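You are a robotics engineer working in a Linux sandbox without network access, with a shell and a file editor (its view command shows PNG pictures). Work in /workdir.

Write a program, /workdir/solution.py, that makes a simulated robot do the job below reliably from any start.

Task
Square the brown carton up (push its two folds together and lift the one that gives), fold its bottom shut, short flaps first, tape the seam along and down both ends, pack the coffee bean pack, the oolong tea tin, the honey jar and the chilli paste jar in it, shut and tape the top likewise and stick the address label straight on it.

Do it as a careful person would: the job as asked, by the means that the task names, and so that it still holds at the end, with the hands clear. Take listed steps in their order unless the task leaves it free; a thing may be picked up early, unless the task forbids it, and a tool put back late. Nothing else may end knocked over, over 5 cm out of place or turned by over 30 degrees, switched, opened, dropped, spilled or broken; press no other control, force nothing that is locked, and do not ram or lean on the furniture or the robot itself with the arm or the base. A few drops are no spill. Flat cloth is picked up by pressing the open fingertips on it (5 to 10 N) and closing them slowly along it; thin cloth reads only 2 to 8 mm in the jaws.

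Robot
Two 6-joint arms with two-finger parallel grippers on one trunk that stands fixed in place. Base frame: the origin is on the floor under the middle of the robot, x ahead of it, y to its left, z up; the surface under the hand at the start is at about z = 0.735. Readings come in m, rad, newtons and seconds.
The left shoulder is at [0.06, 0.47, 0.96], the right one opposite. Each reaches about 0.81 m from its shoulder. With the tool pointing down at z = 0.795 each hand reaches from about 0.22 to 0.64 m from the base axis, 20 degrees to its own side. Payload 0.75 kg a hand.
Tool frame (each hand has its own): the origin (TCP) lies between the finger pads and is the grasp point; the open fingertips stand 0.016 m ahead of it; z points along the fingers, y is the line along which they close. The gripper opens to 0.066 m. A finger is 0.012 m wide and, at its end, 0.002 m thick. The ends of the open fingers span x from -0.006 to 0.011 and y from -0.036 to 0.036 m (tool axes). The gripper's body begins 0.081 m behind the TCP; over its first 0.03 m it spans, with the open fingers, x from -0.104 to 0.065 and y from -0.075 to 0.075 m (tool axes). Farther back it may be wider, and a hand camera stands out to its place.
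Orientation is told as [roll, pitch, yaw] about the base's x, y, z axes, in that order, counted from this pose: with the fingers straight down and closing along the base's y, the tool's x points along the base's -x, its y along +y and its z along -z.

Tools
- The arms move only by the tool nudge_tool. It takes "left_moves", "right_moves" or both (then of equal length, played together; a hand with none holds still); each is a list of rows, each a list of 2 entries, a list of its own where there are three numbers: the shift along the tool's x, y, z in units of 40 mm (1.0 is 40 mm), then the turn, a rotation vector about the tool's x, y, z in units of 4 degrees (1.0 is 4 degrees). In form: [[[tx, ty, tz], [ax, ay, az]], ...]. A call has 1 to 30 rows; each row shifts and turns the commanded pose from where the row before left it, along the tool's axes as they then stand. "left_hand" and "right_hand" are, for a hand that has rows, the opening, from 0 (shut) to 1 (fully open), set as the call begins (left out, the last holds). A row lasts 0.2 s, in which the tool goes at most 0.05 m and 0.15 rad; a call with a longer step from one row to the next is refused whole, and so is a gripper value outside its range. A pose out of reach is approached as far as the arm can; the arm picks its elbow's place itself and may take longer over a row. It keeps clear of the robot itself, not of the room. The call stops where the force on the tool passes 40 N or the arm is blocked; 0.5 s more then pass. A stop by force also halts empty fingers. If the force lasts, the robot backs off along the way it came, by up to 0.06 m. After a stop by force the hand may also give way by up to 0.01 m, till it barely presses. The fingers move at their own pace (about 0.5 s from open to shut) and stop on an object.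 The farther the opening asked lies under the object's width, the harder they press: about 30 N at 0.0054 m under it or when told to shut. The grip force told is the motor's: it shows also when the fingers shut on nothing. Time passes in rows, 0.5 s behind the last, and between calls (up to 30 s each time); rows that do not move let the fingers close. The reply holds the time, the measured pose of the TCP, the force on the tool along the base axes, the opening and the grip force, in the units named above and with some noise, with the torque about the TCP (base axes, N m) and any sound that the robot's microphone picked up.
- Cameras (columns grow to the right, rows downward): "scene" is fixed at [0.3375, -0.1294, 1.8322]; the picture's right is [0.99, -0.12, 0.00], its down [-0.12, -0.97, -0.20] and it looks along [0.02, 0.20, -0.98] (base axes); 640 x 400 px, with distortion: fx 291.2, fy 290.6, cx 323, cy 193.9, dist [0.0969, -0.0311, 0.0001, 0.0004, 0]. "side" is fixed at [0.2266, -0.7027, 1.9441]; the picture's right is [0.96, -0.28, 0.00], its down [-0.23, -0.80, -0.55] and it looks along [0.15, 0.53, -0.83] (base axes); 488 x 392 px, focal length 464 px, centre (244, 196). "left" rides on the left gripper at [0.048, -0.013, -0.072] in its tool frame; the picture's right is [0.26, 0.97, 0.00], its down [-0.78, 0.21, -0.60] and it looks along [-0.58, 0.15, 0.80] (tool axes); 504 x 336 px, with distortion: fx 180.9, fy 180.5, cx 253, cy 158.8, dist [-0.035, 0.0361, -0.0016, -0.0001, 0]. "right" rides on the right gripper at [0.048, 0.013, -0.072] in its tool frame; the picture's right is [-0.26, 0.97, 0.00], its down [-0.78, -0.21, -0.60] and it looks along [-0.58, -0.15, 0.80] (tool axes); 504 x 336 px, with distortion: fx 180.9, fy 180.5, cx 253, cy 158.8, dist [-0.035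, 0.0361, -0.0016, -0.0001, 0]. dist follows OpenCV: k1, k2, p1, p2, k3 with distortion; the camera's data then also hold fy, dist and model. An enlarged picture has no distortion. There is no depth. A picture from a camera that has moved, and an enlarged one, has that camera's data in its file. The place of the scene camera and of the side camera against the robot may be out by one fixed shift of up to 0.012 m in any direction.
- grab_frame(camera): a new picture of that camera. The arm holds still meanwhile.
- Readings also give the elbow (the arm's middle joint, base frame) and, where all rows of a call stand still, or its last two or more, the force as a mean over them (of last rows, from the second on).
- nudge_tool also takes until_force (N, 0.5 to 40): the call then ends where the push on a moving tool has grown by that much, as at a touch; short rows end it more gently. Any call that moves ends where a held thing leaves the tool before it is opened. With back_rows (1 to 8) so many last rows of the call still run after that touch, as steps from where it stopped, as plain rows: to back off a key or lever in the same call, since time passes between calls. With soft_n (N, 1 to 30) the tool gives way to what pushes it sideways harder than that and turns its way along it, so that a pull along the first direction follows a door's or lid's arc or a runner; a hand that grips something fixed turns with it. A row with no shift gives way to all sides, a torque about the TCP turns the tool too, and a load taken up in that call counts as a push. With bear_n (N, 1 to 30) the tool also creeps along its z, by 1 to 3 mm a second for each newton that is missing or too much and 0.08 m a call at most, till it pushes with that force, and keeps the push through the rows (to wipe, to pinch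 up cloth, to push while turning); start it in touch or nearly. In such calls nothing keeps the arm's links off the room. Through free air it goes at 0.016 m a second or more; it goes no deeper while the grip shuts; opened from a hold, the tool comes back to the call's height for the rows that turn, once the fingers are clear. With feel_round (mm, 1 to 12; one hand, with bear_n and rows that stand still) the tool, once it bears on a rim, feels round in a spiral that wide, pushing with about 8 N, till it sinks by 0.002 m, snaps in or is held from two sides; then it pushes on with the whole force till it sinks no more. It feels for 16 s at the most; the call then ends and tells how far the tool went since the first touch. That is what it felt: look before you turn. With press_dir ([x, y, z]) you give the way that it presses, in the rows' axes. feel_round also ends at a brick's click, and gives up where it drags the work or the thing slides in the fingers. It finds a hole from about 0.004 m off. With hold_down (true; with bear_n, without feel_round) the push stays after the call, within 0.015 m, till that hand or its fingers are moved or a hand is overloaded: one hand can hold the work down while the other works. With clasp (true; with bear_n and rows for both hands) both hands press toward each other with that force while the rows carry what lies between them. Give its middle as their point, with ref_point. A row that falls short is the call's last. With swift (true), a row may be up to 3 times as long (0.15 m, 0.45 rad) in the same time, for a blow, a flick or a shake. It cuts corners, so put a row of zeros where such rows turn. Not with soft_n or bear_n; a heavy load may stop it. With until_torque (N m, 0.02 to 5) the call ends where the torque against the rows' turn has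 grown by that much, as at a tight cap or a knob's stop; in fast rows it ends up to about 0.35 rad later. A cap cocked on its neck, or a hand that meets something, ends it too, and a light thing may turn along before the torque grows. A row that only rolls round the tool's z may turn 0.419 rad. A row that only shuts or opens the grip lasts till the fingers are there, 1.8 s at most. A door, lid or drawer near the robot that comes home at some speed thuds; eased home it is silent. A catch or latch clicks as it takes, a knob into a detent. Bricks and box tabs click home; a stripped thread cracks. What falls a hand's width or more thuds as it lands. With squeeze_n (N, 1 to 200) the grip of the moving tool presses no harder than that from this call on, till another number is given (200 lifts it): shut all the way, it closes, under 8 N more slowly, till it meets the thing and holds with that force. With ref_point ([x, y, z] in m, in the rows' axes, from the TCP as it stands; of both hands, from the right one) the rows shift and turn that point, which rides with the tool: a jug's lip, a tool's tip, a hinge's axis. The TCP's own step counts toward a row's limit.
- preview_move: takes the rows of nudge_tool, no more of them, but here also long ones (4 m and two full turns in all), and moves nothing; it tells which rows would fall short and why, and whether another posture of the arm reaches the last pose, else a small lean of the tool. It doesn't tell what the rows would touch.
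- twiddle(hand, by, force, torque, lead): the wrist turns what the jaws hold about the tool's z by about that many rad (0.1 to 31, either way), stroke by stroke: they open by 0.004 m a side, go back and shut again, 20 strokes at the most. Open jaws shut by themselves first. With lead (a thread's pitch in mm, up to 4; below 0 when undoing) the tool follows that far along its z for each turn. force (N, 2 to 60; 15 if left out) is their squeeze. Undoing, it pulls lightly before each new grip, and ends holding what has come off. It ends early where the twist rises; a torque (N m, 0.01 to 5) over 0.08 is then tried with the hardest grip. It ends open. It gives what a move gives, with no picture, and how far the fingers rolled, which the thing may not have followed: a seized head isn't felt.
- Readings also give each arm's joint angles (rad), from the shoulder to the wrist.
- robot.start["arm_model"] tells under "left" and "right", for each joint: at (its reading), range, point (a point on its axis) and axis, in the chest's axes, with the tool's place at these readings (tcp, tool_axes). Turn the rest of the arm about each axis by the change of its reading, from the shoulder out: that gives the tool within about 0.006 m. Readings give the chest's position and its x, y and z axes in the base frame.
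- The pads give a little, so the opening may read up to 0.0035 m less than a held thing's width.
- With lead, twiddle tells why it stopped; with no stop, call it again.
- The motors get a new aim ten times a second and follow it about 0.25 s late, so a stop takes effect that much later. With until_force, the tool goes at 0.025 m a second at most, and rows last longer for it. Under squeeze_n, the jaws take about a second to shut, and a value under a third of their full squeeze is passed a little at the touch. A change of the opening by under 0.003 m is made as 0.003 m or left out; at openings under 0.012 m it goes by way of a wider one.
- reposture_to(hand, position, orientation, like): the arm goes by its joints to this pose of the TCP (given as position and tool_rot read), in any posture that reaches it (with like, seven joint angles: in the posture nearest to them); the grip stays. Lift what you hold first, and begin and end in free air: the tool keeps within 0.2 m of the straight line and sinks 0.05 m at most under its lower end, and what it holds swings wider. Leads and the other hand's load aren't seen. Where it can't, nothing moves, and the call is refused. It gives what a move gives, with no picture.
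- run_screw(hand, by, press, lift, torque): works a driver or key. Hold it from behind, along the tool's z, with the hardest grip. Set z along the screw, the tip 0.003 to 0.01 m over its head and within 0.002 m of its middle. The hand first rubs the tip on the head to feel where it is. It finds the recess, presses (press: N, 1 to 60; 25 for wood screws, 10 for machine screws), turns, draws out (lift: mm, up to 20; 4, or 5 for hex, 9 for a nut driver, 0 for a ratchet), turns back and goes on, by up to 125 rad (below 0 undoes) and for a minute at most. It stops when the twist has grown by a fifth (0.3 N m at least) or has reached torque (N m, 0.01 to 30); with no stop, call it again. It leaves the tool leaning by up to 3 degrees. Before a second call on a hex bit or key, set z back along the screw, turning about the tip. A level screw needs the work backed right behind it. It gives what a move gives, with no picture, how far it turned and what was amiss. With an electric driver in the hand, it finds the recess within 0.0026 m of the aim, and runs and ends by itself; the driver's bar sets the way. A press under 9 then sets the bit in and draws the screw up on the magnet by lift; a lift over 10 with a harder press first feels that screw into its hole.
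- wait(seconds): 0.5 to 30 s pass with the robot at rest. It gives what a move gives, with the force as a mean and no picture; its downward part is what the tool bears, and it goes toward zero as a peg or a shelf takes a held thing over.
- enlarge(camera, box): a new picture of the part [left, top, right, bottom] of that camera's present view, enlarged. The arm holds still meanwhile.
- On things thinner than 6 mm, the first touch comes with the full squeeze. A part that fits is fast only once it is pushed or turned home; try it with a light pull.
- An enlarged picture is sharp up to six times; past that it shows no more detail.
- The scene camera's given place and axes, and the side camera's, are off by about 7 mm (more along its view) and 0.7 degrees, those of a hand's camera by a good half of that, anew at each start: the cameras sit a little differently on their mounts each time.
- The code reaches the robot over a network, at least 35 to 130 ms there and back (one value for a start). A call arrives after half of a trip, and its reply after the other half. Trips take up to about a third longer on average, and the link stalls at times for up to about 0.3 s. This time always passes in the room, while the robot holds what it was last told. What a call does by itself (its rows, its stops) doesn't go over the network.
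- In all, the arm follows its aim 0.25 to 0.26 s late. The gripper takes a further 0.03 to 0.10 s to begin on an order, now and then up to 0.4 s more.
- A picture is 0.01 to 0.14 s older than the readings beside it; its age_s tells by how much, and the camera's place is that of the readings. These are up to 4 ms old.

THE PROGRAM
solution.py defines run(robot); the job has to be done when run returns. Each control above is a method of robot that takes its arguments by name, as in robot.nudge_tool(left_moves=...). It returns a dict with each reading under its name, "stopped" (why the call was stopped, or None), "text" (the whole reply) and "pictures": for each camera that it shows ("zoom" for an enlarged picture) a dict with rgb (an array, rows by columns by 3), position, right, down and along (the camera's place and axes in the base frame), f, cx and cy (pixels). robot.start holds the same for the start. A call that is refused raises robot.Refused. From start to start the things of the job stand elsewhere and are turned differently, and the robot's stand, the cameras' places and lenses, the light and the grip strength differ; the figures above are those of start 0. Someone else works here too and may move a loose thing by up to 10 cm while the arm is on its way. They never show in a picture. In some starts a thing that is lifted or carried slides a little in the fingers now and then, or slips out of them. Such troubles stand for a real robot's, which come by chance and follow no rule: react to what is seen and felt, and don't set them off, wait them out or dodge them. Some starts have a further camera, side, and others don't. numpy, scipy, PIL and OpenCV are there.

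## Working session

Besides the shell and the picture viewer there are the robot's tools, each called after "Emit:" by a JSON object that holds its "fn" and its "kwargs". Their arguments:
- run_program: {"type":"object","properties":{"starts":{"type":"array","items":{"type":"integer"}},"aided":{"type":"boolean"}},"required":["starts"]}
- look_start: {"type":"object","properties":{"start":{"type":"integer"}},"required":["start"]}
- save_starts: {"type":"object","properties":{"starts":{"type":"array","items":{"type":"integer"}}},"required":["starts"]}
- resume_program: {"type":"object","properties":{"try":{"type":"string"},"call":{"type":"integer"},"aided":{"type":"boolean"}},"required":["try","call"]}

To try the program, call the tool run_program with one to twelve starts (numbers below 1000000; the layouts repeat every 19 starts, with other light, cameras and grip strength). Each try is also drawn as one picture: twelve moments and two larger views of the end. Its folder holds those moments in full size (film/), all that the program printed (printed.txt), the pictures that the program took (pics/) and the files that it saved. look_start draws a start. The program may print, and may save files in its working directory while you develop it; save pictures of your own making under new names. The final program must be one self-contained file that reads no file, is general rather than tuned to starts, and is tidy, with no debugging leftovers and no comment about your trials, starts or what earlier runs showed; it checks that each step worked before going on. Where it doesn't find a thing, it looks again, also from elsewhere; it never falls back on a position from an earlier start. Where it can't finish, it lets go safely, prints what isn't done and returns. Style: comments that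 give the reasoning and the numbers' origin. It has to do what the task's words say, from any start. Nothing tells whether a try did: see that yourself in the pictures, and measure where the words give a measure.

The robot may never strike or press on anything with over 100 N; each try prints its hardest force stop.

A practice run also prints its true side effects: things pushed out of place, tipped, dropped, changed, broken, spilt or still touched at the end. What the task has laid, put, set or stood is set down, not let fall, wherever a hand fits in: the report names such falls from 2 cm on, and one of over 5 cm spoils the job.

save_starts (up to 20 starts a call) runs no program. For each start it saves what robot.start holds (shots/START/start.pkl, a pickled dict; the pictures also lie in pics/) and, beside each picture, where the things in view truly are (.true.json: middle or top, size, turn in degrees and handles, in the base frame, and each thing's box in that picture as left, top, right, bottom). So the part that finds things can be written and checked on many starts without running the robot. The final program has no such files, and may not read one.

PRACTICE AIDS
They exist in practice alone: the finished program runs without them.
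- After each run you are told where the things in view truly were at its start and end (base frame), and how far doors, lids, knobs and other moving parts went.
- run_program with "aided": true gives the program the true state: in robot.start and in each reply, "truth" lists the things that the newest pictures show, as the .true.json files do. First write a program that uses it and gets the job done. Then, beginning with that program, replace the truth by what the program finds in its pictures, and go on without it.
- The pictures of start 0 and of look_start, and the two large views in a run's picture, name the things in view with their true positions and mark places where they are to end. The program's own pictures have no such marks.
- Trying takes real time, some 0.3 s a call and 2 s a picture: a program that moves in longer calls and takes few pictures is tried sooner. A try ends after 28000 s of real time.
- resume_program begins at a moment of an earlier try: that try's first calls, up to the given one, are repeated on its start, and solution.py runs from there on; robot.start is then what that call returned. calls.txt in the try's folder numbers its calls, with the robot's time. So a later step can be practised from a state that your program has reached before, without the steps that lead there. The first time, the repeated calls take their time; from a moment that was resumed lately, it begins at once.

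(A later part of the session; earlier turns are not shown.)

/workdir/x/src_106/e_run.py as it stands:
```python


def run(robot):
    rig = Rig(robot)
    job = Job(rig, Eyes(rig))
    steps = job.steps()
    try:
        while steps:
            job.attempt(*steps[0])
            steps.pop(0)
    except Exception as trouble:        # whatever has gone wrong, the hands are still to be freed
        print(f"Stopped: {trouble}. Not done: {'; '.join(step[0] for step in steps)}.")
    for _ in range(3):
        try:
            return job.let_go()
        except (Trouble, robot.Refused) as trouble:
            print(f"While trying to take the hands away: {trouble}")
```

```bash
cd /workdir && sed -n 820,1220p src/d_steps.py; cat src/e_run.py
```

```text
            along = np.cross(Z, out) * np.sign(angle) * (0.06 if out[0] else 0.045)
            return [(out, along), (-out, -along)], angle, (to[0] - top[0]) * (X + Y)

        self.push(plan)

    def turn_round(self):
        """Turns the carton by half a turn, in two strokes. Its frame is then turned back, as it looks the same."""
        to = self.work_place(True)
        if abs(heading(self.look("carton")[1][:, 0])) < 70 * DEG:
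            self.turn(X, 100 * DEG, to)
        elif abs(heading(self.eyes.carton.top[1][:, 0])) < 150 * DEG:
            self.turn(Y, np.pi, to)
        if abs(heading(self.look("carton")[1][:, 0])) > 150 * DEG:
            at, axes = self.eyes.carton.top
            self.eyes.carton = self.eyes.carton._replace(top=(at, axes @ rot_z(np.pi)))
            self.turns += 1

    def shove(self, taping=False):
        """Pushes the standing carton to within 15 mm and 6 degrees of the work place: sideways first, then ahead or back."""
        to = self.work_place(taping)

        def off(top):
            return (to[0] - top[0]) * (X + Y), -heading(top[1][:, 0])

        for _ in range(4):
            shift, askew = off(self.look("carton"))
            out = -np.sign(shift[0]) * X
            if abs(askew) > 25 * DEG:
                self.turn(Y, 0, to)
            elif abs(shift[1]) > 0.015 or abs(askew) > 6 * DEG:
                self.push(lambda top: ([(Y, 0 * X), (-Y, 0 * X)], off(top)[1], off(top)[0] * Y), MAX_OPENING)
            elif abs(shift[0]) > 0.015:
                self.push(lambda top: ([(out, Y * 0.08), (out, -Y * 0.08)], off(top)[1], off(top)[0] * X))
            else:
                return

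    def lay_down(self):
        """Takes the carton, which stands on its top flaps, by its end walls and lays it down, those flaps to the robot.

        That is half of turning it over; stand_up does the rest. The shut fingertips clasp the walls, 9 mm too deep,
        near a corner where these are stiff, and tip the carton over the edge of its far flap."""
        rig, at = self.rig, vec(0.47, self.work_place()[0][1], 0)
        pivot = vec(-0.058, 0, -0.026)
        edge = vec(WIDE + CARD / 2, 0, -2 * HALF_HIGH - FLAP)

        def routes_of(top, roll):
            start, end = place(top, edge) * vec(1, 1, 0), vec(at[0] - HALF_HIGH - FLAP, at[1], 0)

            def hands(angle, gap, up):
                t = min(angle / 55, 1)
                axes = rot_z(heading(top[1][:, 0]) * (1 - t))
                middle = start + (end - start) * t + Z * (TABLE + up) + axes @ rot_y(angle * DEG) @ (pivot - edge)
                return {hand: tip_at((middle, axes), axes_zx(-Y * side - Z * np.tan(6 * DEG), rot_y((angle + roll) * DEG) @ X),
                                     Y * side * (LONG + CARD / 2 + 0.001 + gap)) for hand, side in SIDE.items()}

            stops = [(0, 0.025, 0.03), (0, 0.008, 0), (0, -0.009, 0)] + [(a, -0.009, 0.006) for a in (5, 15, 25, 35, 45, 55)]
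            stops += [(a, -0.009, 0.002) for a in (65, 75, 85)] + [(90, -0.009, -0.002), (90, 0.012, 0), (90, 0.02, 0.08)]
            return by_hand([hands(*stop) for stop in stops])

        _, _, routes = self.begin("carton", (0, 30, 45, -30), routes_of, "lay the carton down", 0)
        self.play(routes, 1, 2, step=0.015)
        rig.settle(*HANDS, rounds=2)
        self.play(routes, 2, 3, step=0.005)
        self.play(routes, 3, 9, step=0.008, turn=0.06)
        self.eyes.note("55")  # DEV
        self.play(routes, 9, 13, step=0.008, turn=0.06)
        self.play(routes, 13)
        self.eyes.expect(**lying_at((vec(at[0], at[1] + LONG, TABLE), np.eye(3)), 0), upper=(0,) * 4, lower=(90,) * 4, taped=False)

    @staticmethod
    def pinches(top, lean, across, rolls, back=0.0, angles=0, twist=0):
        """Both hands at the short flaps, 30 mm in from their edges, `across` from the middle and drawn `back`.

        The fingers lean toward -x of the carton, the flaps are bent by the angles and the end walls turned by the twist."""
        z = -Z * np.cos(lean * DEG) - X * np.sin(lean * DEG)
        return {hand: compose(compose(top, (Y * side * LONG, rot_z(twist * DEG))), shifted(
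                    with_flap(Y * side, angle, (vec(across, side * LONG, 0.046) - z * back, axes_zy(z, roll * Y))), -Y * side * LONG))
                for (hand, side), roll, angle in zip(SIDE.items(), rolls, np.broadcast_to(angles, 2))}

    def stand_up(self, height):
        """Pinches the short flaps of the lying carton and stands it up, those flaps on top at `height`.

        It is turned in the air, 18 mm over the table. Where the hands would meet, the flaps are spread a little."""
        rig = self.rig

        def upright(top, x):
            return vec(x, np.clip(self.work_place()[0][1], top[0][1] - 0.05, top[0][1] + 0.05), height), np.eye(3)

        def routes_of(top, option):
            lean, x, spread = option
            end = upright(top, x)

            def carried(t):
                at, axes = between(top, end, t)
                low = (WIDE + CARD / 2) * np.cos(t * np.pi / 2) + (height - TABLE) * np.sin(t * np.pi / 2)
                return vec(*at[:2], TABLE + low + 0.018), axes

            stops = [(top, 0.06, 0), (top, 0, 0)] + [(carried(t), 0, spread * t) for t in np.linspace(0, 1, 9)]
            return by_hand([self.pinches(box, lean, 0.022, ROLLS[0], *stop) for box, *stop in stops + [(shifted(end, -Z * 0.001), 0, spread)]]
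                           + [self.pinches(end, 0, 0, ROLLS[0], back, at_rest(spread)) for back in (0.02, 0.06)])

        places = [x for x in (0.38, 0.36, 0.34, 0.32, 0.3, 0.4) if x > self.eyes.corner[0] + 0.03]
        options = [(lean, x, spread) for spread in (0, -12, -24) for x in places for lean in (27, 20, 35, 14)]
        top, option, routes = self.begin("carton", options, routes_of, "stand the carton up", 0.035)
        self.play(routes, 1, 2, step=0.012)
        rig.settle(*HANDS)
        rig.take(HANDS, CARD)
        self.eyes.others = [self.eyes.carton._replace(top=upright(top, option[1]))]
        self.eyes.note("pinched")  # DEV
        self.play(routes, 2, 11, step=0.015, turn=0.07)
        self.eyes.note("air")  # DEV
        self.play(routes, 11, 12, step=0.004)
        rig.release(0.035)
        self.play(routes, 12, step=0.012)
        self.eyes.expect(top=upright(top, option[1]), upper=(0, 0, at_rest(option[2]), at_rest(option[2])))

    def carry(self, splay=0):
        """Carries the open carton by its short flaps to the work place, and bends them outward if asked.

        The flaps rub on each other from a skew of 2.6 degrees on, so the hands also twist the rest of the skew out."""
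        rig, to = self.rig, self.work_place()
        twist = 0 if splay else np.clip(self.twist + self.seen().skew * self.again, -5, 10)
        rest = at_rest(splay)

        def routes_of(top, option):
            lean, rolls = option
            now = np.minimum(self.eyes.carton.upper[2:], 8)        # leaning farther inward, the hands would meet
            stops = [(top, 0.055, now), (top, 0, now), (shifted(top, Z * 0.012), 0, now), (shifted(to, Z * 0.012), 0, 0, twist), (to, 0, 0, twist)]
            stops += [(to, 0, angle, twist) for angle in (*np.linspace(0, splay, 5)[1:], (splay + rest) / 2, rest)] + [(to, 0.06, rest)]
            return by_hand([self.pinches(box, lean, 0, rolls, *stop) for box, *stop in stops])

        _, _, routes = self.begin("carton", list(product((-20, -30, -10, -40), ROLLS[:2])), routes_of, "carry the carton", 0.035)
        self.play(routes, 1, 2, step=0.012)
        rig.settle(*HANDS, rounds=2)
        rig.take(HANDS, CARD)
        self.play(routes, 2, 4, step=0.012)
        self.play(routes, 4, 11, step=0.006, turn=0.07)
        rig.release(0.03)
        self.play(routes, 11, step=0.015)
        self.eyes.expect(top=to, skew=0, upper=(0, 0, rest, rest))
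        self.twist = twist

    # ------------------------------------------------------ goods and label

    def pack(self, name):
        """Takes one of the goods from the tray with the left hand, and sets it down in its place in the carton.

        It is held near its top, so that the hand's body stays over the walls, and with 15 N, which dents nothing."""
        self.park("right")
        rig, top = self.rig, self.look("carton")
        width, length, height, slot, slide = GOODS[name]
        floor = TABLE + 0.008 - top[0][2]
        grasp = vec(0, 0, height - 0.017)

        def routes_of(item, option):
            tilt, roll, yaw = option

            def tool(frame, at, least=-90):
                axes = axes_zx(rot_x(-max(tilt, least) * DEG) @ -Z, roll * Y)
                return compose(frame, posed(axes, vec(0, 0, TIP - 0.004), at + grasp))

            here = item[0], item[1] @ rot_z(yaw * DEG)
            over = min(slot + 0.08, 0.05)
            way = [tool(here, Z * up) for up in (0.05, 0, 0.095)]
            way += [tool((0.6 * here[0] * (X + Y) + 0.4 * top[0] * (X + Y) + Z * top[0][2], between(here, top, 0.5)[1]), Z * 0.085)]
            way += [tool(top, vec(0, over + 0.07, 0.085), 15), tool(top, vec(0, over, 0.08), 20), tool(top, vec(0, slot + slide, -0.01), 0)]
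            way += [tool(top, vec(0, t, floor + up)) for t, up in (
                (slot + slide, 0.045), (slot + slide, 0.004), (slot, 0.003), (slot, -0.001), (slot, 0.03))]
            return {"left": way + [tool(top, vec(0, over, 0.03), 15)]}

        yaws = range(0, 360, 30) if width == length else (0, 180)
        options = [(tilt, roll, yaw) for tilt in (10, 20, 0, 30, -12) for roll in (1, -1) for yaw in yaws]
        item, _, routes = self.begin(name, options, routes_of, "pack the " + name, width + 0.012, ("right",))
        self.play(routes, 1, 2, step=0.012)
        rig.settle("left", rounds=2)
        rig.take(["left"], width, 15)
        self.play(routes, 2, 3, step=0.015)
        self.play(routes, 3, 7, step=0.018)
        rig.settle("left", rounds=3)
        rig.check_hold()
        self.play(routes, 7, 10, step=0.008)
        rig.settle("left", rounds=1)
        self.play(routes, 10, 11, step=0.002)
        self.eyes.note("down")  # DEV
        rig.release(width + 0.008)
        self.eyes.enter(name, compose(top, (vec(0, slot, floor), np.eye(3))))
        self.packed.append(name)
        self.play(routes, 11, step=0.012)
        self.look("carton")
        # Its outline scores 0.21 to 0.33 in its place there; the empty place, up to 0.14.
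        if not self.eyes.in_place(name, self.eyes.edges, 0.16, 0.012):
            print(f"the {name} does not show clearly in its place in the carton")
            self.eyes.enter(name, item)
            if self.eyes.find(name, self.eyes.view_of(name, True), True):
                self.packed.remove(name)
            else:
                rig.room.remove(name)
        P('   PACKED', getattr(self.eyes, 'seen', ''))  # DEV

    def stick_label(self):
        """Peels the label off its feeder, lays it on the carton and dabs it down with the other hand before letting go.

        It is pinched 13 mm from its free end. Beyond 38 mm from there it hangs down by 55 degrees: its far end touches
        first, and it unrolls straight as the hand comes down and ahead."""
        rig, arm = self.rig, self.rig.arms["right"]

        def pinch(frame, at, dip, roll, head):
            # A hand that comes from the side is turned in the plane of its pads: out of it, it would twist the label.
            return tip_at(frame, rot_y(dip * DEG) @ rot_z(head * DEG) @ axes_zy(X, roll * Z), at)

        def end(option):
            return 0.013 * np.cos(option[2] * DEG) - LABEL[0]

        def taking(label, option):
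            ahead = rot_z(option[2] * DEG) @ X
            stops = (0.03, 0.0075), (0, 0.0005), (0, 0.006), (0, 0.1)
            return {"right": [pinch(label, vec(end(option), 0, z) - ahead * back, *option) for back, z in stops]}

        def laying(top, option):
            stops = (-0.016, 0.13), (-0.026, 0.085), (0, 0.019)
            return {"right": [pinch(compose(top, LABEL_PLACE), vec(end(option) + x, 0, z), *option) for x, z in stops]}

        # The label keeps its turn in the fingers, so the pinch has to suit laying it as well as taking it.
        options = [(dip, roll, head) for head in (0, 20, -20, 35, -35) for dip in (42, 35) for roll in (1, -1)]
        options = [option for option in options if rig.merit("right", laying(self.seen().top, option)["right"], ("carton", *HANDS))[0] > 0.45]
        _, option, routes = self.begin("label", options, taking, "take the label", 0.032)
        self.play(routes, 1, 2, step=0.008)
        rig.settle("right", rounds=3)
        self.play(routes, 2, 3, step=0.002, opening={"right": 0})
        rig.take(["right"], 0)
        self.play(routes, 3, step=0.006)
        self.eyes.note("label up")  # DEV
        if not DRY: self.eyes.record('held', 'label', self.eyes.close_up('right'))  # DEV
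        rig.room.things["feeder"] = rig.room.things.pop("label")
        tool = rig.goal("right")
        arm.load = balls_at(invert(tool), np.array([[*place(tool, POINT) + vec(0.6, 0, -0.8) * r, 0.035] for r in (0.03, 0.06, 0.085)]))

        top, _, routes = self.begin("carton", [option], laying, "lay the label on", None, ("table",))
        if self.eyes.find("label", self.eyes.view_of("label", False), False):
            rig.room.remove("feeder")
            rig.release(0.032)
            raise Slip("the label has stayed on its backing")
        self.play(routes, 1, step=0.006)
        arm.load, rig.trail = NO_BALLS, rig.trail[-1:]      # from here on it sticks, and cannot be taken back
        rig.settle("right", rounds=2)
        self.eyes.note("label laid")  # DEV

        def dabs(roll):
            stops = [(0.045, 0.03)] + [(y, z) for y in (0.045, 0.022, 0) for z in (0.008, -0.008, 0.008)]
            return {"left": [self.on_label(top, 1, roll, 0, *stop) for stop in stops]}

        _, routes = rig.enter((1, -1), dabs, "press the label", ("carton", "right", *GOODS), 0)
        rig.settle("left", rounds=2)
        self.play(routes, 1, -1, step=0.006)
        rig.release(0.012)
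        rig.move({"right": drawn_back(rig.goal("right"), 0.02)}, step=0.004)
        rig.move({"right": drawn_back(rig.goal("right"), 0.05)}, step=0.01)
        rig.move({"left": shifted(rig.goal("left"), Z * 0.04)}, step=0.01)
        self.eyes.note("label free")  # DEV

    @staticmethod
    def on_label(top, side, roll, x, y, z):
        """A shut hand with its fingertips at a point that counts from the label's middle, y toward its own side."""
        return tip_at(top, aimed(-90 * side, 60, roll), LABEL_PLACE[0] + vec(x, y * side, z))

    def label_turn(self):
        return self.eyes.label_turn(compose(self.seen().top, LABEL_PLACE))

    def smooth_label(self):
        """Two fingertips stroke the label from its middle to both ends, in three tracks, 8 mm too deep for a few newtons."""
        def routes_of(top, rolls):
            stops = [(x, y, z) for x in (0, -0.027, 0.027) for y, z in ((0.007, 0.008), (0.007, -0.008), (0.052, -0.008), (0.052, 0.008))]
            return {hand: [self.on_label(top, side, roll, *stop) for stop in [(0, 0.012, 0.03), *stops, (0.027, 0.06, 0.06)]]
                    for (hand, side), roll in zip(SIDE.items(), rolls)}

        _, _, routes = self.begin("carton", ROLLS, routes_of, "smooth the label", 0)
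        self.play(routes, 1, step=0.008)
        self.smoothed = True
        turn = self.label_turn()
        if turn is None or abs(turn) > 5 * DEG:     # stuck down, it cannot be put right
            print("Not done: the label does not show straight on the carton.")

    # ----------------------------------------------------------- the whole job

    def let_go(self):
        """After a mishap: puts back what is still held, and takes the hands out of the way."""
        rig = self.rig
        self.busy = ()
        rig.reading = rig.robot.wait(seconds=1)     # fingers that have lost a thing are still closing
        holds = any(map(rig.holds, rig.trail[0] if rig.trail else ()))
        if holds and self.grasp:
            rig.withdraw("left")
            self.return_gun()
        elif rig.trail:
            if holds:
                rig.retrace()
            rig.release(min(max(map(rig.width, rig.trail[0])) + 0.018, MAX_OPENING))
        rig.arms["right"].load, self.grasp = NO_BALLS, None
        rig.back_out()
        self.park(*HANDS)

    def recover(self):
        """After a mishap nothing is taken for granted: the carton is sought anew, and the gun before it is next needed."""
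        self.let_go()
        if self.gun_home:
            if "gun" not in self.rig.room.things:
                self.eyes.enter("gun", self.gun_home)
            self.look("carton", wide=True)

    def attempt(self, what, action, done, tries=3):
        """Does a step till its check holds."""
        upset = False
        for count in range(tries + 1):
            self.again = count > 0
            try:
                if upset:
                    self.recover()
                upset = False
                if self.again and done():
                    return
                if count < tries:
                    action()
            except (Trouble, self.rig.robot.Refused) as trouble:
                print(f"While trying to {what}: {trouble}")
                P('   !! MISHAP', what, trouble); self.eyes.note("mishap")  # DEV
                upset = True
        raise Trouble(f"could not {what}")

    def tape(self, half):
        """Lays one strip, with the carton in its place and its flaps held shut, and puts the gun down to free the hand."""
        self.shove(True)
        self.hold()
        self.take_gun()
        self.strip()
        self.strips.append(half)
        self.return_gun()
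        self.eyes.note("taped")  # DEV
        self.gun_is_home()

    def is_taped(self, half):
        """Whether tape shows on the seam's right half. Glare can hide it, so two strips that were heard to run count too."""
        if half in self.strips:
            self.look("carton")
            return self.eyes.taped_to()[:3].all() or self.strips.count(half) > 1
        return False

    def replace_gun(self):
        if not self.gun_is_home():
            self.take_gun()
            self.return_gun()

    def bring_up(self, height):
        """Stands the lying carton up; if it has sagged meanwhile, it is squared up again first."""
        if self.eyes.carton.skew > 20:
            self.square()
        self.line_up()
        self.stand_up(height)

    def unsplay(self):
        """Bends the spread long flaps upright again. The goods lie under them from here on, out of the hands' way."""
        self.rig.room.remove(*GOODS)
        self.bend_long(-26, 9)

    def in_place(self):
        """Whether the carton stands near enough to the work place for the hands to reach all its flaps."""
        top = self.seen().top
        return norm(top[0] - self.work_place()[0]) < 0.025 and abs(heading(top[1][:, 0])) < 7 * DEG

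    def steps(self):
        """The job's steps: what each is called, what does it, what tells that it is done, and at times how often to try.

        The limits for flaps lie between the angle that a flap has before the step and the one it springs back to."""
        seen = self.seen

        def shutting(end, turns, start):
            first, second = ((partial(self.tape, (end, half)), partial(self.is_taped, (end, half)), 4) for half in (1, 2))
            return [(f"fold the {end}'s short flaps", partial(self.fold_short, start), lambda: min(seen().upper[2:]) > 28),
                    (f"fold the {end}'s long flaps", self.fold_long, lambda: seen().upper[0] > 30, 4),
                    (f"tape the {end}'s seam and one end", *first),
                    (f"turn the carton round for the {end}'s other end", self.turn_round, lambda: self.turns == turns, 5),
                    (f"tape the rest of the {end}'s seam and that end", *second),
                    ("put the tape gun back in its place", self.replace_gun, self.gun_is_home)]

        return [("find the things", self.get_ready, lambda: self.gun_home is not None, 2),
                ("square the carton up", self.square, lambda: seen().skew < 8, 6),
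                ("stand it bottom up", partial(self.bring_up, BOTTOM_UP), lambda: not seen().lies()),
                ("set it straight", self.carry, lambda: self.in_place() and abs(seen().skew) < 3),
                *shutting("bottom", 1, -25),
                ("lay it down", self.lay_down, lambda: seen().lies()),
                ("stand it on its bottom", partial(self.bring_up, UPRIGHT), lambda: not seen().lies()),
                ("spread its short flaps", partial(self.carry, -70), lambda: self.in_place() and max(seen().upper[2:]) < -20),
                ("spread its long flaps", partial(self.bend_long, 0, -70), lambda: max(seen().upper[:2]) < -15),
                *((f"pack the {name}", partial(self.pack, name), lambda name=name: name in self.packed) for name in GOODS),
                ("raise the top's long flaps", self.unsplay, lambda: min(seen().upper[:2]) > -12),
                *shutting("top", 2, -50),
                ("push the carton back for the label", self.shove, self.in_place),
                ("lay the label on", self.stick_label, lambda: "feeder" in self.rig.room.things and self.label_turn() is not None),
                ("smooth the label down", self.smooth_label, lambda: self.smoothed)]


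def run(robot):
    """Does the steps in their order. If one cannot be done, says what is left; either way the hands are taken clear."""
    rig = Rig(robot)
    job = Job(rig, Eyes(rig))
    steps = job.steps()
    try:
        while steps:
            job.attempt(*steps[0])
            steps.pop(0)
    except Exception as trouble:        # whatever has gone wrong, the hands are still to be freed
        print(f"Stopped: {trouble}. Not done: {'; '.join(step[0] for step in steps)}.")
    for _ in range(3):
        try:
            return job.let_go()
        except (Trouble, robot.Refused) as trouble:
            print(f"While trying to take the hands away: {trouble}")
```

```bash
cd /workdir && cat src/c1_view.py src/c2_cameras.py
```

```text
# ------------------------------------------------------------------ pictures

class View:
    """A picture, with the true pose of its camera (axes: right, down, along)."""

    def __init__(self, picture, pose):
        self.rgb, self.pose = picture["rgb"], pose
        self.focal, self.centre = vec(picture["f"], picture.get("fy") or picture["f"]), vec(picture["cx"], picture["cy"])
        self.dist = np.zeros(5) if picture.get("dist") is None else vec(*picture["dist"])
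        self.hidden = np.zeros(self.rgb.shape[:2], np.uint8)       # where something known stands in the way

    def pixels(self, points):
        """Where points (an array of any shape) show in the picture; far outside it for those beside the camera."""
        local = (points - self.pose[0]) @ self.pose[1]
        ahead = local[..., 2:] > 0.45 * np.linalg.norm(local, axis=-1, keepdims=True)
        xy = local[..., :2] / np.where(ahead, local[..., 2:], 1)
        if self.dist.any():
            k1, k2, p1, p2, k3 = self.dist
            r2 = (xy * xy).sum(-1, keepdims=True)
            xy = xy * (1 + r2 * (k1 + r2 * (k2 + r2 * k3)) + 2 * xy @ [[p2], [p1]]) + r2 * [p2, p1]
        return np.where(ahead, xy * self.focal + self.centre, -999)

    def shows(self, pixels):
        return ((pixels > 1) & (pixels < vec(*self.rgb.shape[1::-1]) - 2)).all(-1)

    def lifted(self, points, z):
        """The points at height z that this camera sees in line with the given ones."""
        rays = points - self.pose[0]
        return self.pose[0] + rays * (z - self.pose[0][2]) / rays[..., 2:]

    def cover(self, solids):
        """The mask of the pixels that convex solids (each an array of its corners) take up."""
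        return hulls(self.rgb.shape[:2], [self.pixels(solid) for solid in solids])

    def behind(self, balls):
        """The mask of the pixels that balls take up."""
        rim = circle(0, 1, 12) @ self.pose[1].T
        return self.cover([ball[:3] + rim * ball[3] for ball in balls if self.pixels(ball[:3] + rim * ball[3]).min() > -999])


class Plan:
    """A level plane as one or more pictures show it, at 1 mm a pixel. Rows run along x, columns along y."""

    def __init__(self, views, centre, half):
        x, y = (np.arange(-round(h * 1000), round(h * 1000) + 1) / 1000 for h in half)
        self.grid = centre + np.stack(np.broadcast_arrays(x[:, None], y[None, :], 0.0), axis=-1)
        self.rgb, self.shown = np.zeros(self.grid.shape, np.uint8), np.zeros(self.grid.shape[:2], bool)
        for view in views:
            at = view.pixels(self.grid).astype(np.float32)
            has = view.shows(at)
            self.rgb[has] = cv2.remap(view.rgb, at[..., 0], at[..., 1], cv2.INTER_LINEAR)[has]
            self.shown |= has & (cv2.remap(view.hidden, at[..., 0], at[..., 1], cv2.INTER_NEAREST) == 0)
        self.eye = views[0]

    def pixels(self, points):
        return (self.eye.lifted(points, self.grid[0, 0, 2]) - self.grid[0, 0])[..., 1::-1] * 1000

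    def places(self, pixels):
        return self.grid[0, 0] + np.c_[pixels[:, 1], pixels[:, 0], 0 * pixels[:, 0]] / 1000

    def cover(self, solids):
        return hulls(self.shown.shape, [self.pixels(solid) for solid in solids])

    def find(self, evidence, pattern, reach, yaws=(0,)):
        """(score, pose) where the evidence fits best to a pattern: weights as a function of the thing's own (u, v)."""
        x, y = np.mgrid[-reach:reach + 1, -reach:reach + 1] / 1000
        best = -np.inf, None
        for yaw in np.array(yaws) * DEG:
            kernel = pattern(x * np.cos(yaw) + y * np.sin(yaw), y * np.cos(yaw) - x * np.sin(yaw)).astype(np.float32)
            score = cv2.filter2D(np.float32(evidence * self.shown), -1, kernel, borderType=cv2.BORDER_CONSTANT)
            if score.max() > best[0]:
                best = float(score.max()), (self.grid[np.unravel_index(score.argmax(), score.shape)], rot_z(yaw))
        return best


def camera_pose(picture):
    axes = np.c_[picture["right"], picture["down"], picture["along"]]
    return vec(*picture["position"]), Rotation.from_matrix(axes).as_matrix()


def hulls(shape, outlines):
    mask = np.zeros(shape, np.uint8)
    for outline in outlines:
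        cv2.fillConvexPoly(mask, cv2.convexHull(np.int32(np.round(outline * 16))), 1, shift=4)
    return mask


def blur(image, sigma):
    return cv2.GaussianBlur(np.float32(image), (0, 0), sigma)


def grown(mask, by):
    """A mask grown by that many pixels, or shrunk if the number is negative."""
    change = cv2.dilate if by > 0 else cv2.erode
    return change(np.uint8(mask), np.ones((2 * abs(by) + 1,) * 2, np.uint8)) > 0


def ramp(values, low, high):
    """-1 up to `low`, +1 from `high` on."""
    return np.clip((values - low) / (high - low) * 2 - 1, -1, 1)


def tints(rgb, sigma=0.8):
    """Light, warmth (red over green) and yellowness (green over blue), as logs: shade changes only the first."""
    log = np.log(blur(rgb, sigma) + 8)
    return log[..., 1], log[..., 0] - log[..., 1], log[..., 1] - log[..., 2]


def against(inside, outside):
    """Weights that give the mean over one region less the mean over another."""
    return inside / inside.sum() - outside / outside.sum()


def disc_pattern(radius, rim=0.008):
    return lambda u, v: against(np.hypot(u, v) < radius, np.abs(np.hypot(u, v) - radius - rim / 2) < rim / 2)


def box_pattern(half_u, half_v, rim=0.012):
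    def pattern(u, v):
        out = np.maximum(np.abs(u) - half_u, np.abs(v) - half_v)
        return against(out < 0, np.abs(out - rim / 2) < rim / 2)
    return pattern


def sampled(image, pixels):
    at = np.float32(pixels).reshape(1, -1, 2)
    return cv2.remap(image, at[..., 0], at[..., 1], cv2.INTER_LINEAR, borderMode=cv2.BORDER_REPLICATE)[0]


def search(scores, spread, rounds=7, count=200):
    """The numbers, round zero within about `spread`, that score highest, and their score (cross-entropy method).

    `scores` takes an array with one set of numbers in each row."""
    draws = np.random.default_rng(0)
    mean, root = np.zeros(len(spread)), np.diag(spread)
    for _ in range(rounds):
        tried = mean + draws.standard_normal((count, len(spread))) @ root.T
        moved = tried[np.argsort(-scores(tried))[:max(count // 8, 8)]] - mean
        root = np.linalg.cholesky(0.7 * moved.T @ moved / len(moved) + 0.15 * root @ root.T)
        mean = mean + moved.mean(0)
    return mean, float(scores(mean[None])[0])


def polished(pose, score, spread):
    """(score, pose): the best pose on the table within about `spread` (m, m, rad) of the given one."""
    change, best = search(lambda changes: np.array([score(nudged(pose, c)) for c in changes]), spread, 10, 50)
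    return best, nudged(pose, change)


def total(evidence, mask):
    return cv2.mean(evidence, mask)[0] * cv2.countNonZero(mask)


class Edges:
    """How clearly a picture shows an edge at each pixel, for each of eight directions; 0 on average and where hidden."""

    WAYS = 8

    def __init__(self, view):
        self.view = view
        light, warm, yellow = tints(view.rgb)
        image = blur(np.dstack([light, 4 * warm, 1.5 * yellow]), 1)
        slopes = [cv2.Sobel(image, -1, *order) / 8 for order in ((1, 0), (0, 1))]
        self.open = np.float32(1 - view.hidden)
        self.open[[0, -1]] = self.open[:, [0, -1]] = 0
        edges = []
        y, x = np.mgrid[-7:8, -7:8]
        for angle in np.arange(self.WAYS) * np.pi / self.WAYS:
            # The slope across a line adds up along it, while grain and print cancel.
            c, s = np.cos(angle), np.sin(angle)
            line = np.exp(-(x * c + y * s) ** 2 / 32 - (y * c - x * s) ** 2 / 0.5)
            across = cv2.filter2D(np.float32(c * slopes[1] - s * slopes[0]), -1, line / line.sum())
            strength = np.sqrt((across * across).sum(-1))
            edges.append(strength / (strength + 0.03))
        self.fine = np.array([(edge - blur(edge, 8)) * self.open for edge in edges])
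        wide = [blur(cv2.dilate(edge, np.ones((3, 3))), 1.5) for edge in edges]
        self.coarse = np.array([(edge - blur(edge, 8)) * self.open for edge in wide])

    def courses(self, pixels):
        """For points along lines (the last axis but one): the lines' directions there, and the lengths between them."""
        sides = np.gradient(pixels, axis=-2)
        ways = np.round(np.arctan2(sides[..., 1], sides[..., 0]) / np.pi * self.WAYS).astype(int) % self.WAYS
        return ways, np.minimum(np.linalg.norm(sides, axis=-1), 50)

    @staticmethod
    def read(layers, pixels, ways):
        column, row = (np.clip(np.int32(pixels[..., i] + 0.5), 0, layers.shape[2 - i] - 1) for i in (0, 1))
        return layers[ways, row, column]

    def along(self, layers, lines):
        """The mean evidence along the parts in sight of lines in the room: an array (..., line, point, 3)."""
        pixels = self.view.pixels(lines)
        ways, lengths = self.courses(pixels)
        in_sight = (self.read(self.open[None], pixels, 0) * lengths).sum((-1, -2))
        return (self.read(layers, pixels, ways) * lengths).sum((-1, -2)) / (in_sight + 20)

    def best(self, lines_of, tried, spread):
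        """(evidence, numbers): the numbers, near one of those tried, for which lines_of(numbers) fit best."""
        found = []
        for index in np.argsort(-self.along(self.coarse, np.array([lines_of(numbers) for numbers in tried])))[:3]:
            numbers = tried[index]
            for layers, steps in ((self.coarse, spread), (self.fine, spread / 2)):
                lines = lines_of(numbers)
                slopes = np.array([lines_of(numbers + step) - lines for step in np.diag(steps)])
                change, value = search(lambda c: self.along(layers, lines + np.tensordot(c, slopes, 1)) - 0.0003 * (c * c).sum(1),
                                       np.ones(len(steps)))
                numbers = numbers + change * steps
            found.append((value, numbers))
        return max(found, key=lambda pair: pair[0])


# ------------------------------------------------------------------- cameras

def features(plan, usable):
    """SIFT features of a plan: their pixels and descriptors.

    A band pass on the log of the brightness takes out exposure, shadows and the cameras' different sharpness."""
    level = np.log(plan.rgb[..., :2].mean(-1) + 10)
    band = np.uint8(128 + 127 * np.tanh((blur(level, 1.2) - blur(level, 6)) * 8))
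    keys, descriptors = cv2.SIFT_create(contrastThreshold=0.02).detectAndCompute(band, np.uint8(usable))
    return np.array([(*key.pt, key.size) for key in keys]).reshape(-1, 3), descriptors


class Cameras:
    """Takes pictures, and finds the errors of the cameras' given places and of the arms' readings."""

    # Twelve postures that pin the joints' offsets down best (least expected error at the fingertips) among those that
    # keep the hand 5 cm over the things and clear of the leaflet, with its camera on the table's top.
    POSTURES = np.array([
        (-0.1, 0.3, 1.8, 0.5, 1.5, -1.1), (0.7, 0.8, 0.7, -0.1, 1.7, -2.3), (1.2, 0.1, 2.3, -1.2, 1.3, 0.0),
        (0.6, 0.1, 2.1, 0.8, 0.5, 0.1), (0.4, 0.0, 2.2, 2.3, -0.7, -0.3), (1.0, 0.8, 1.1, 2.2, -1.5, 2.7),
        (0.8, 0.3, 2.1, 1.8, -1.4, 1.4), (0.0, -0.1, 2.4, -2.0, -0.6, -0.5), (0.8, 0.9, 0.8, -2.3, -0.9, -1.0),
        (0.9, 0.8, 1.1, -1.9, -0.5, -1.0), (0.5, 0.6, 1.2, 0.1, 1.6, 2.7), (-0.1, 0.5, 1.6, 0.5, 1.8, 0.6)])

    def __init__(self, rig):
        self.rig = rig
        pictures = rig.robot.start["pictures"]
        self.given = View(pictures["scene"], camera_pose(pictures["scene"]))
        self.scene_error = np.zeros(6)      # shift and turn of the scene camera, in base axes
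        self.mount_error = {hand: np.zeros(6) for hand in HANDS}
        self.mount = {hand: compose(invert(forward(hand, rig.joints(hand))), camera_pose(pictures[hand])) for hand in HANDS}

    def scene_pose(self, given):
        return given[0] + self.scene_error[:3], rot(self.scene_error[3:]) @ given[1]

    def hand_pose(self, hand, q):
        return compose(compose(self.rig.arms[hand].tool(q), self.mount[hand]), as_pose(self.mount_error[hand]))

    def whole(self):
        """The scene camera's first picture, for its lens and its true pose."""
        return View(self.rig.robot.start["pictures"]["scene"], self.scene_pose(self.given.pose))

    def zoom(self, centre, radius):
        """An enlarged picture of the scene camera that shows this much round a point; None if that is out of view."""
        size = vec(*self.given.rgb.shape[1::-1])
        middle = self.given.pixels(centre)
        half = np.minimum(radius * self.given.focal[0] / norm(centre - self.given.pose[0]) / size[1], 0.5) * size
        if not self.given.shows(np.clip(size / 2, middle - half[1] / 2, middle + half[1] / 2)):
            return None
        middle = np.clip(middle, half, size - half)
        box = [int(round(v)) for v in (*(middle - half), *(middle + half))]
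        picture = self.rig.robot.enlarge(camera="scene", box=box)["pictures"]["zoom"]
        return View(picture, self.scene_pose(camera_pose(picture)))

    def from_hand(self, hand):
        """A hand camera's picture, and the joint readings at which it was taken."""
        self.rig.reading = self.rig.robot.wait(seconds=0.5)        # the soft arm rings for that long after a move
        picture = self.rig.robot.grab_frame(camera=hand)["pictures"][hand]
        q = self.rig.joints(hand)
        read = postures(hand, compose(camera_pose(picture), invert(self.mount[hand])))
        q = next((p for p in read if np.abs(p - q).max() < 2 * DEG), q)
        return View(picture, self.hand_pose(hand, q)), q

    def survey(self):
        """Enlarged pictures that cover the table, at about 1 mm a pixel."""
        views = [self.zoom(vec(x, y, TABLE), 0.19) for x in (0.36, 0.63) for y in (-0.42, -0.15, 0.12, 0.39, 0.66)]
        return [view for view in views if view]

    @staticmethod
    def matches(view, spots, descriptors, reach):
        """Which of the scene camera's spots a hand's picture shows within the angle `reach` of where it should:
        (directions from the hand's camera in its own axes, the spots); None if too few agree."""
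        plan = Plan([view], vec(*np.clip(view.pose[0][:2], (0.4, -0.3), (0.55, 0.5)), TABLE), (0.36, 0.5))
        near = np.linalg.norm(plan.grid - view.pose[0], axis=-1) < 3.5 * (view.pose[0][2] - TABLE)      # over 16 degrees
        at, own = features(plan, grown(plan.shown & near, -7))
        if len(at) < 12:
            return None
        rays, wanted = (directions((points - view.pose[0]) @ view.pose[1]) for points in (plan.places(at), spots))
        found = cv2.BFMatcher().knnMatch(own, descriptors, 2, np.array([wanted @ ray > np.cos(reach) for ray in rays], np.uint8))
        pairs = np.array([(m[0].queryIdx, m[0].trainIdx) for m in found if len(m) == 2 and m[0].distance < 0.8 * m[1].distance])
        if len(pairs) < 12:
            return None
        rays, spots = rays[pairs[:, 0]], spots[pairs[:, 1]]
        agree = cv2.solvePnPRansac(spots, rays[:, :2] / rays[:, 2:], np.eye(3), None, iterationsCount=1000,
                                   reprojectionError=0.01, flags=cv2.SOLVEPNP_AP3P)[3]
        if agree is None or len(agree) < 12:
            return None
        agree = agree.ravel()[np.linspace(0, len(agree) - 1, min(len(agree), 60)).astype(int)]
        return rays[agree], pairs[agree, 1]

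    def corrected(self, spots):
        """Where spots of known height truly are that the scene camera's given pose puts at these places."""
        scene = self.scene_pose(self.given.pose)[0]
        lines = (spots - self.given.pose[0]) @ rot(self.scene_error[3:]).T
        return scene + lines * (spots[:, 2:] - scene[2]) / lines[:, 2:]

    def fit(self, sights, units):
        """Sets all errors so that the hands' cameras and the scene camera agree on the spots.

        Each sight is (hand, joint readings, the joints' last ways, rays, spots). The unknowns are counted in units of
        their spread: the task's figures for cameras and joints, 4 mm for a shoulder's place, 0.1 degrees of backlash.
        Returns them and the median angle that is left between the cameras."""
        spread = np.r_[[0.01] * 3, [0.012] * 3, np.tile(np.repeat([0.06, 0.004, 0.007, 0.004, 0.002], [6, 3, 3, 3, 6]), 2)]

        def misfit(units):
            errors = units * spread
            self.scene_error, backlash, out = errors[:6], {}, []
            for hand, own in zip(HANDS, errors[6:].reshape(2, -1)):
                arm = self.rig.arms[hand]
                arm.offset, self.mount_error[hand], arm.base, backlash[hand] = np.split(own, [6, 12, 15])
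            for hand, q, way, rays, spots in sights:
                at, axes = self.hand_pose(hand, q + backlash[hand] * way)
                out.append(directions((self.corrected(spots) - at) @ axes) - rays)
            return np.concatenate(out)

        for loss in ("soft_l1", "cauchy"):
            units = least_squares(lambda units: np.r_[misfit(units).ravel() * 200, units / 2], units, loss=loss, max_nfev=15).x
        return units, float(np.median(np.linalg.norm(misfit(units), axis=1)))

    def calibrate(self, table, heights, looks):
        """Matches the hands' pictures (hand, view, joint readings, ways) to the plan of the table where `heights` has
        a number: first within the 14 degrees that the errors may make, then within 2 of what the first round gave."""
        at, descriptors = features(table, np.isfinite(heights))
        spots = table.eye.lifted(table.places(at), heights[np.int32(at[:, 1] + 0.5), np.int32(at[:, 0] + 0.5), None])
        units = np.zeros(48)
        for reach in (14 * DEG, 2 * DEG):
            sights = []
            for hand, view, q, way in looks:
                view.pose = self.hand_pose(hand, q)
                found = self.matches(view, self.corrected(spots), descriptors, reach)
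                sights += [(hand, q, way, found[0], spots[found[1]])] if found else []
            units, left = self.fit(sights, units)
            P('   CAL', len(spots), [len(s[3]) for s in sights], sum(s[0] == 'left' for s in sights), round(left * 181, 2), np.round(self.scene_error[:3] * 1e3), np.round(self.scene_error[3:] / DEG, 2))  # DEV
        return sights, left
```

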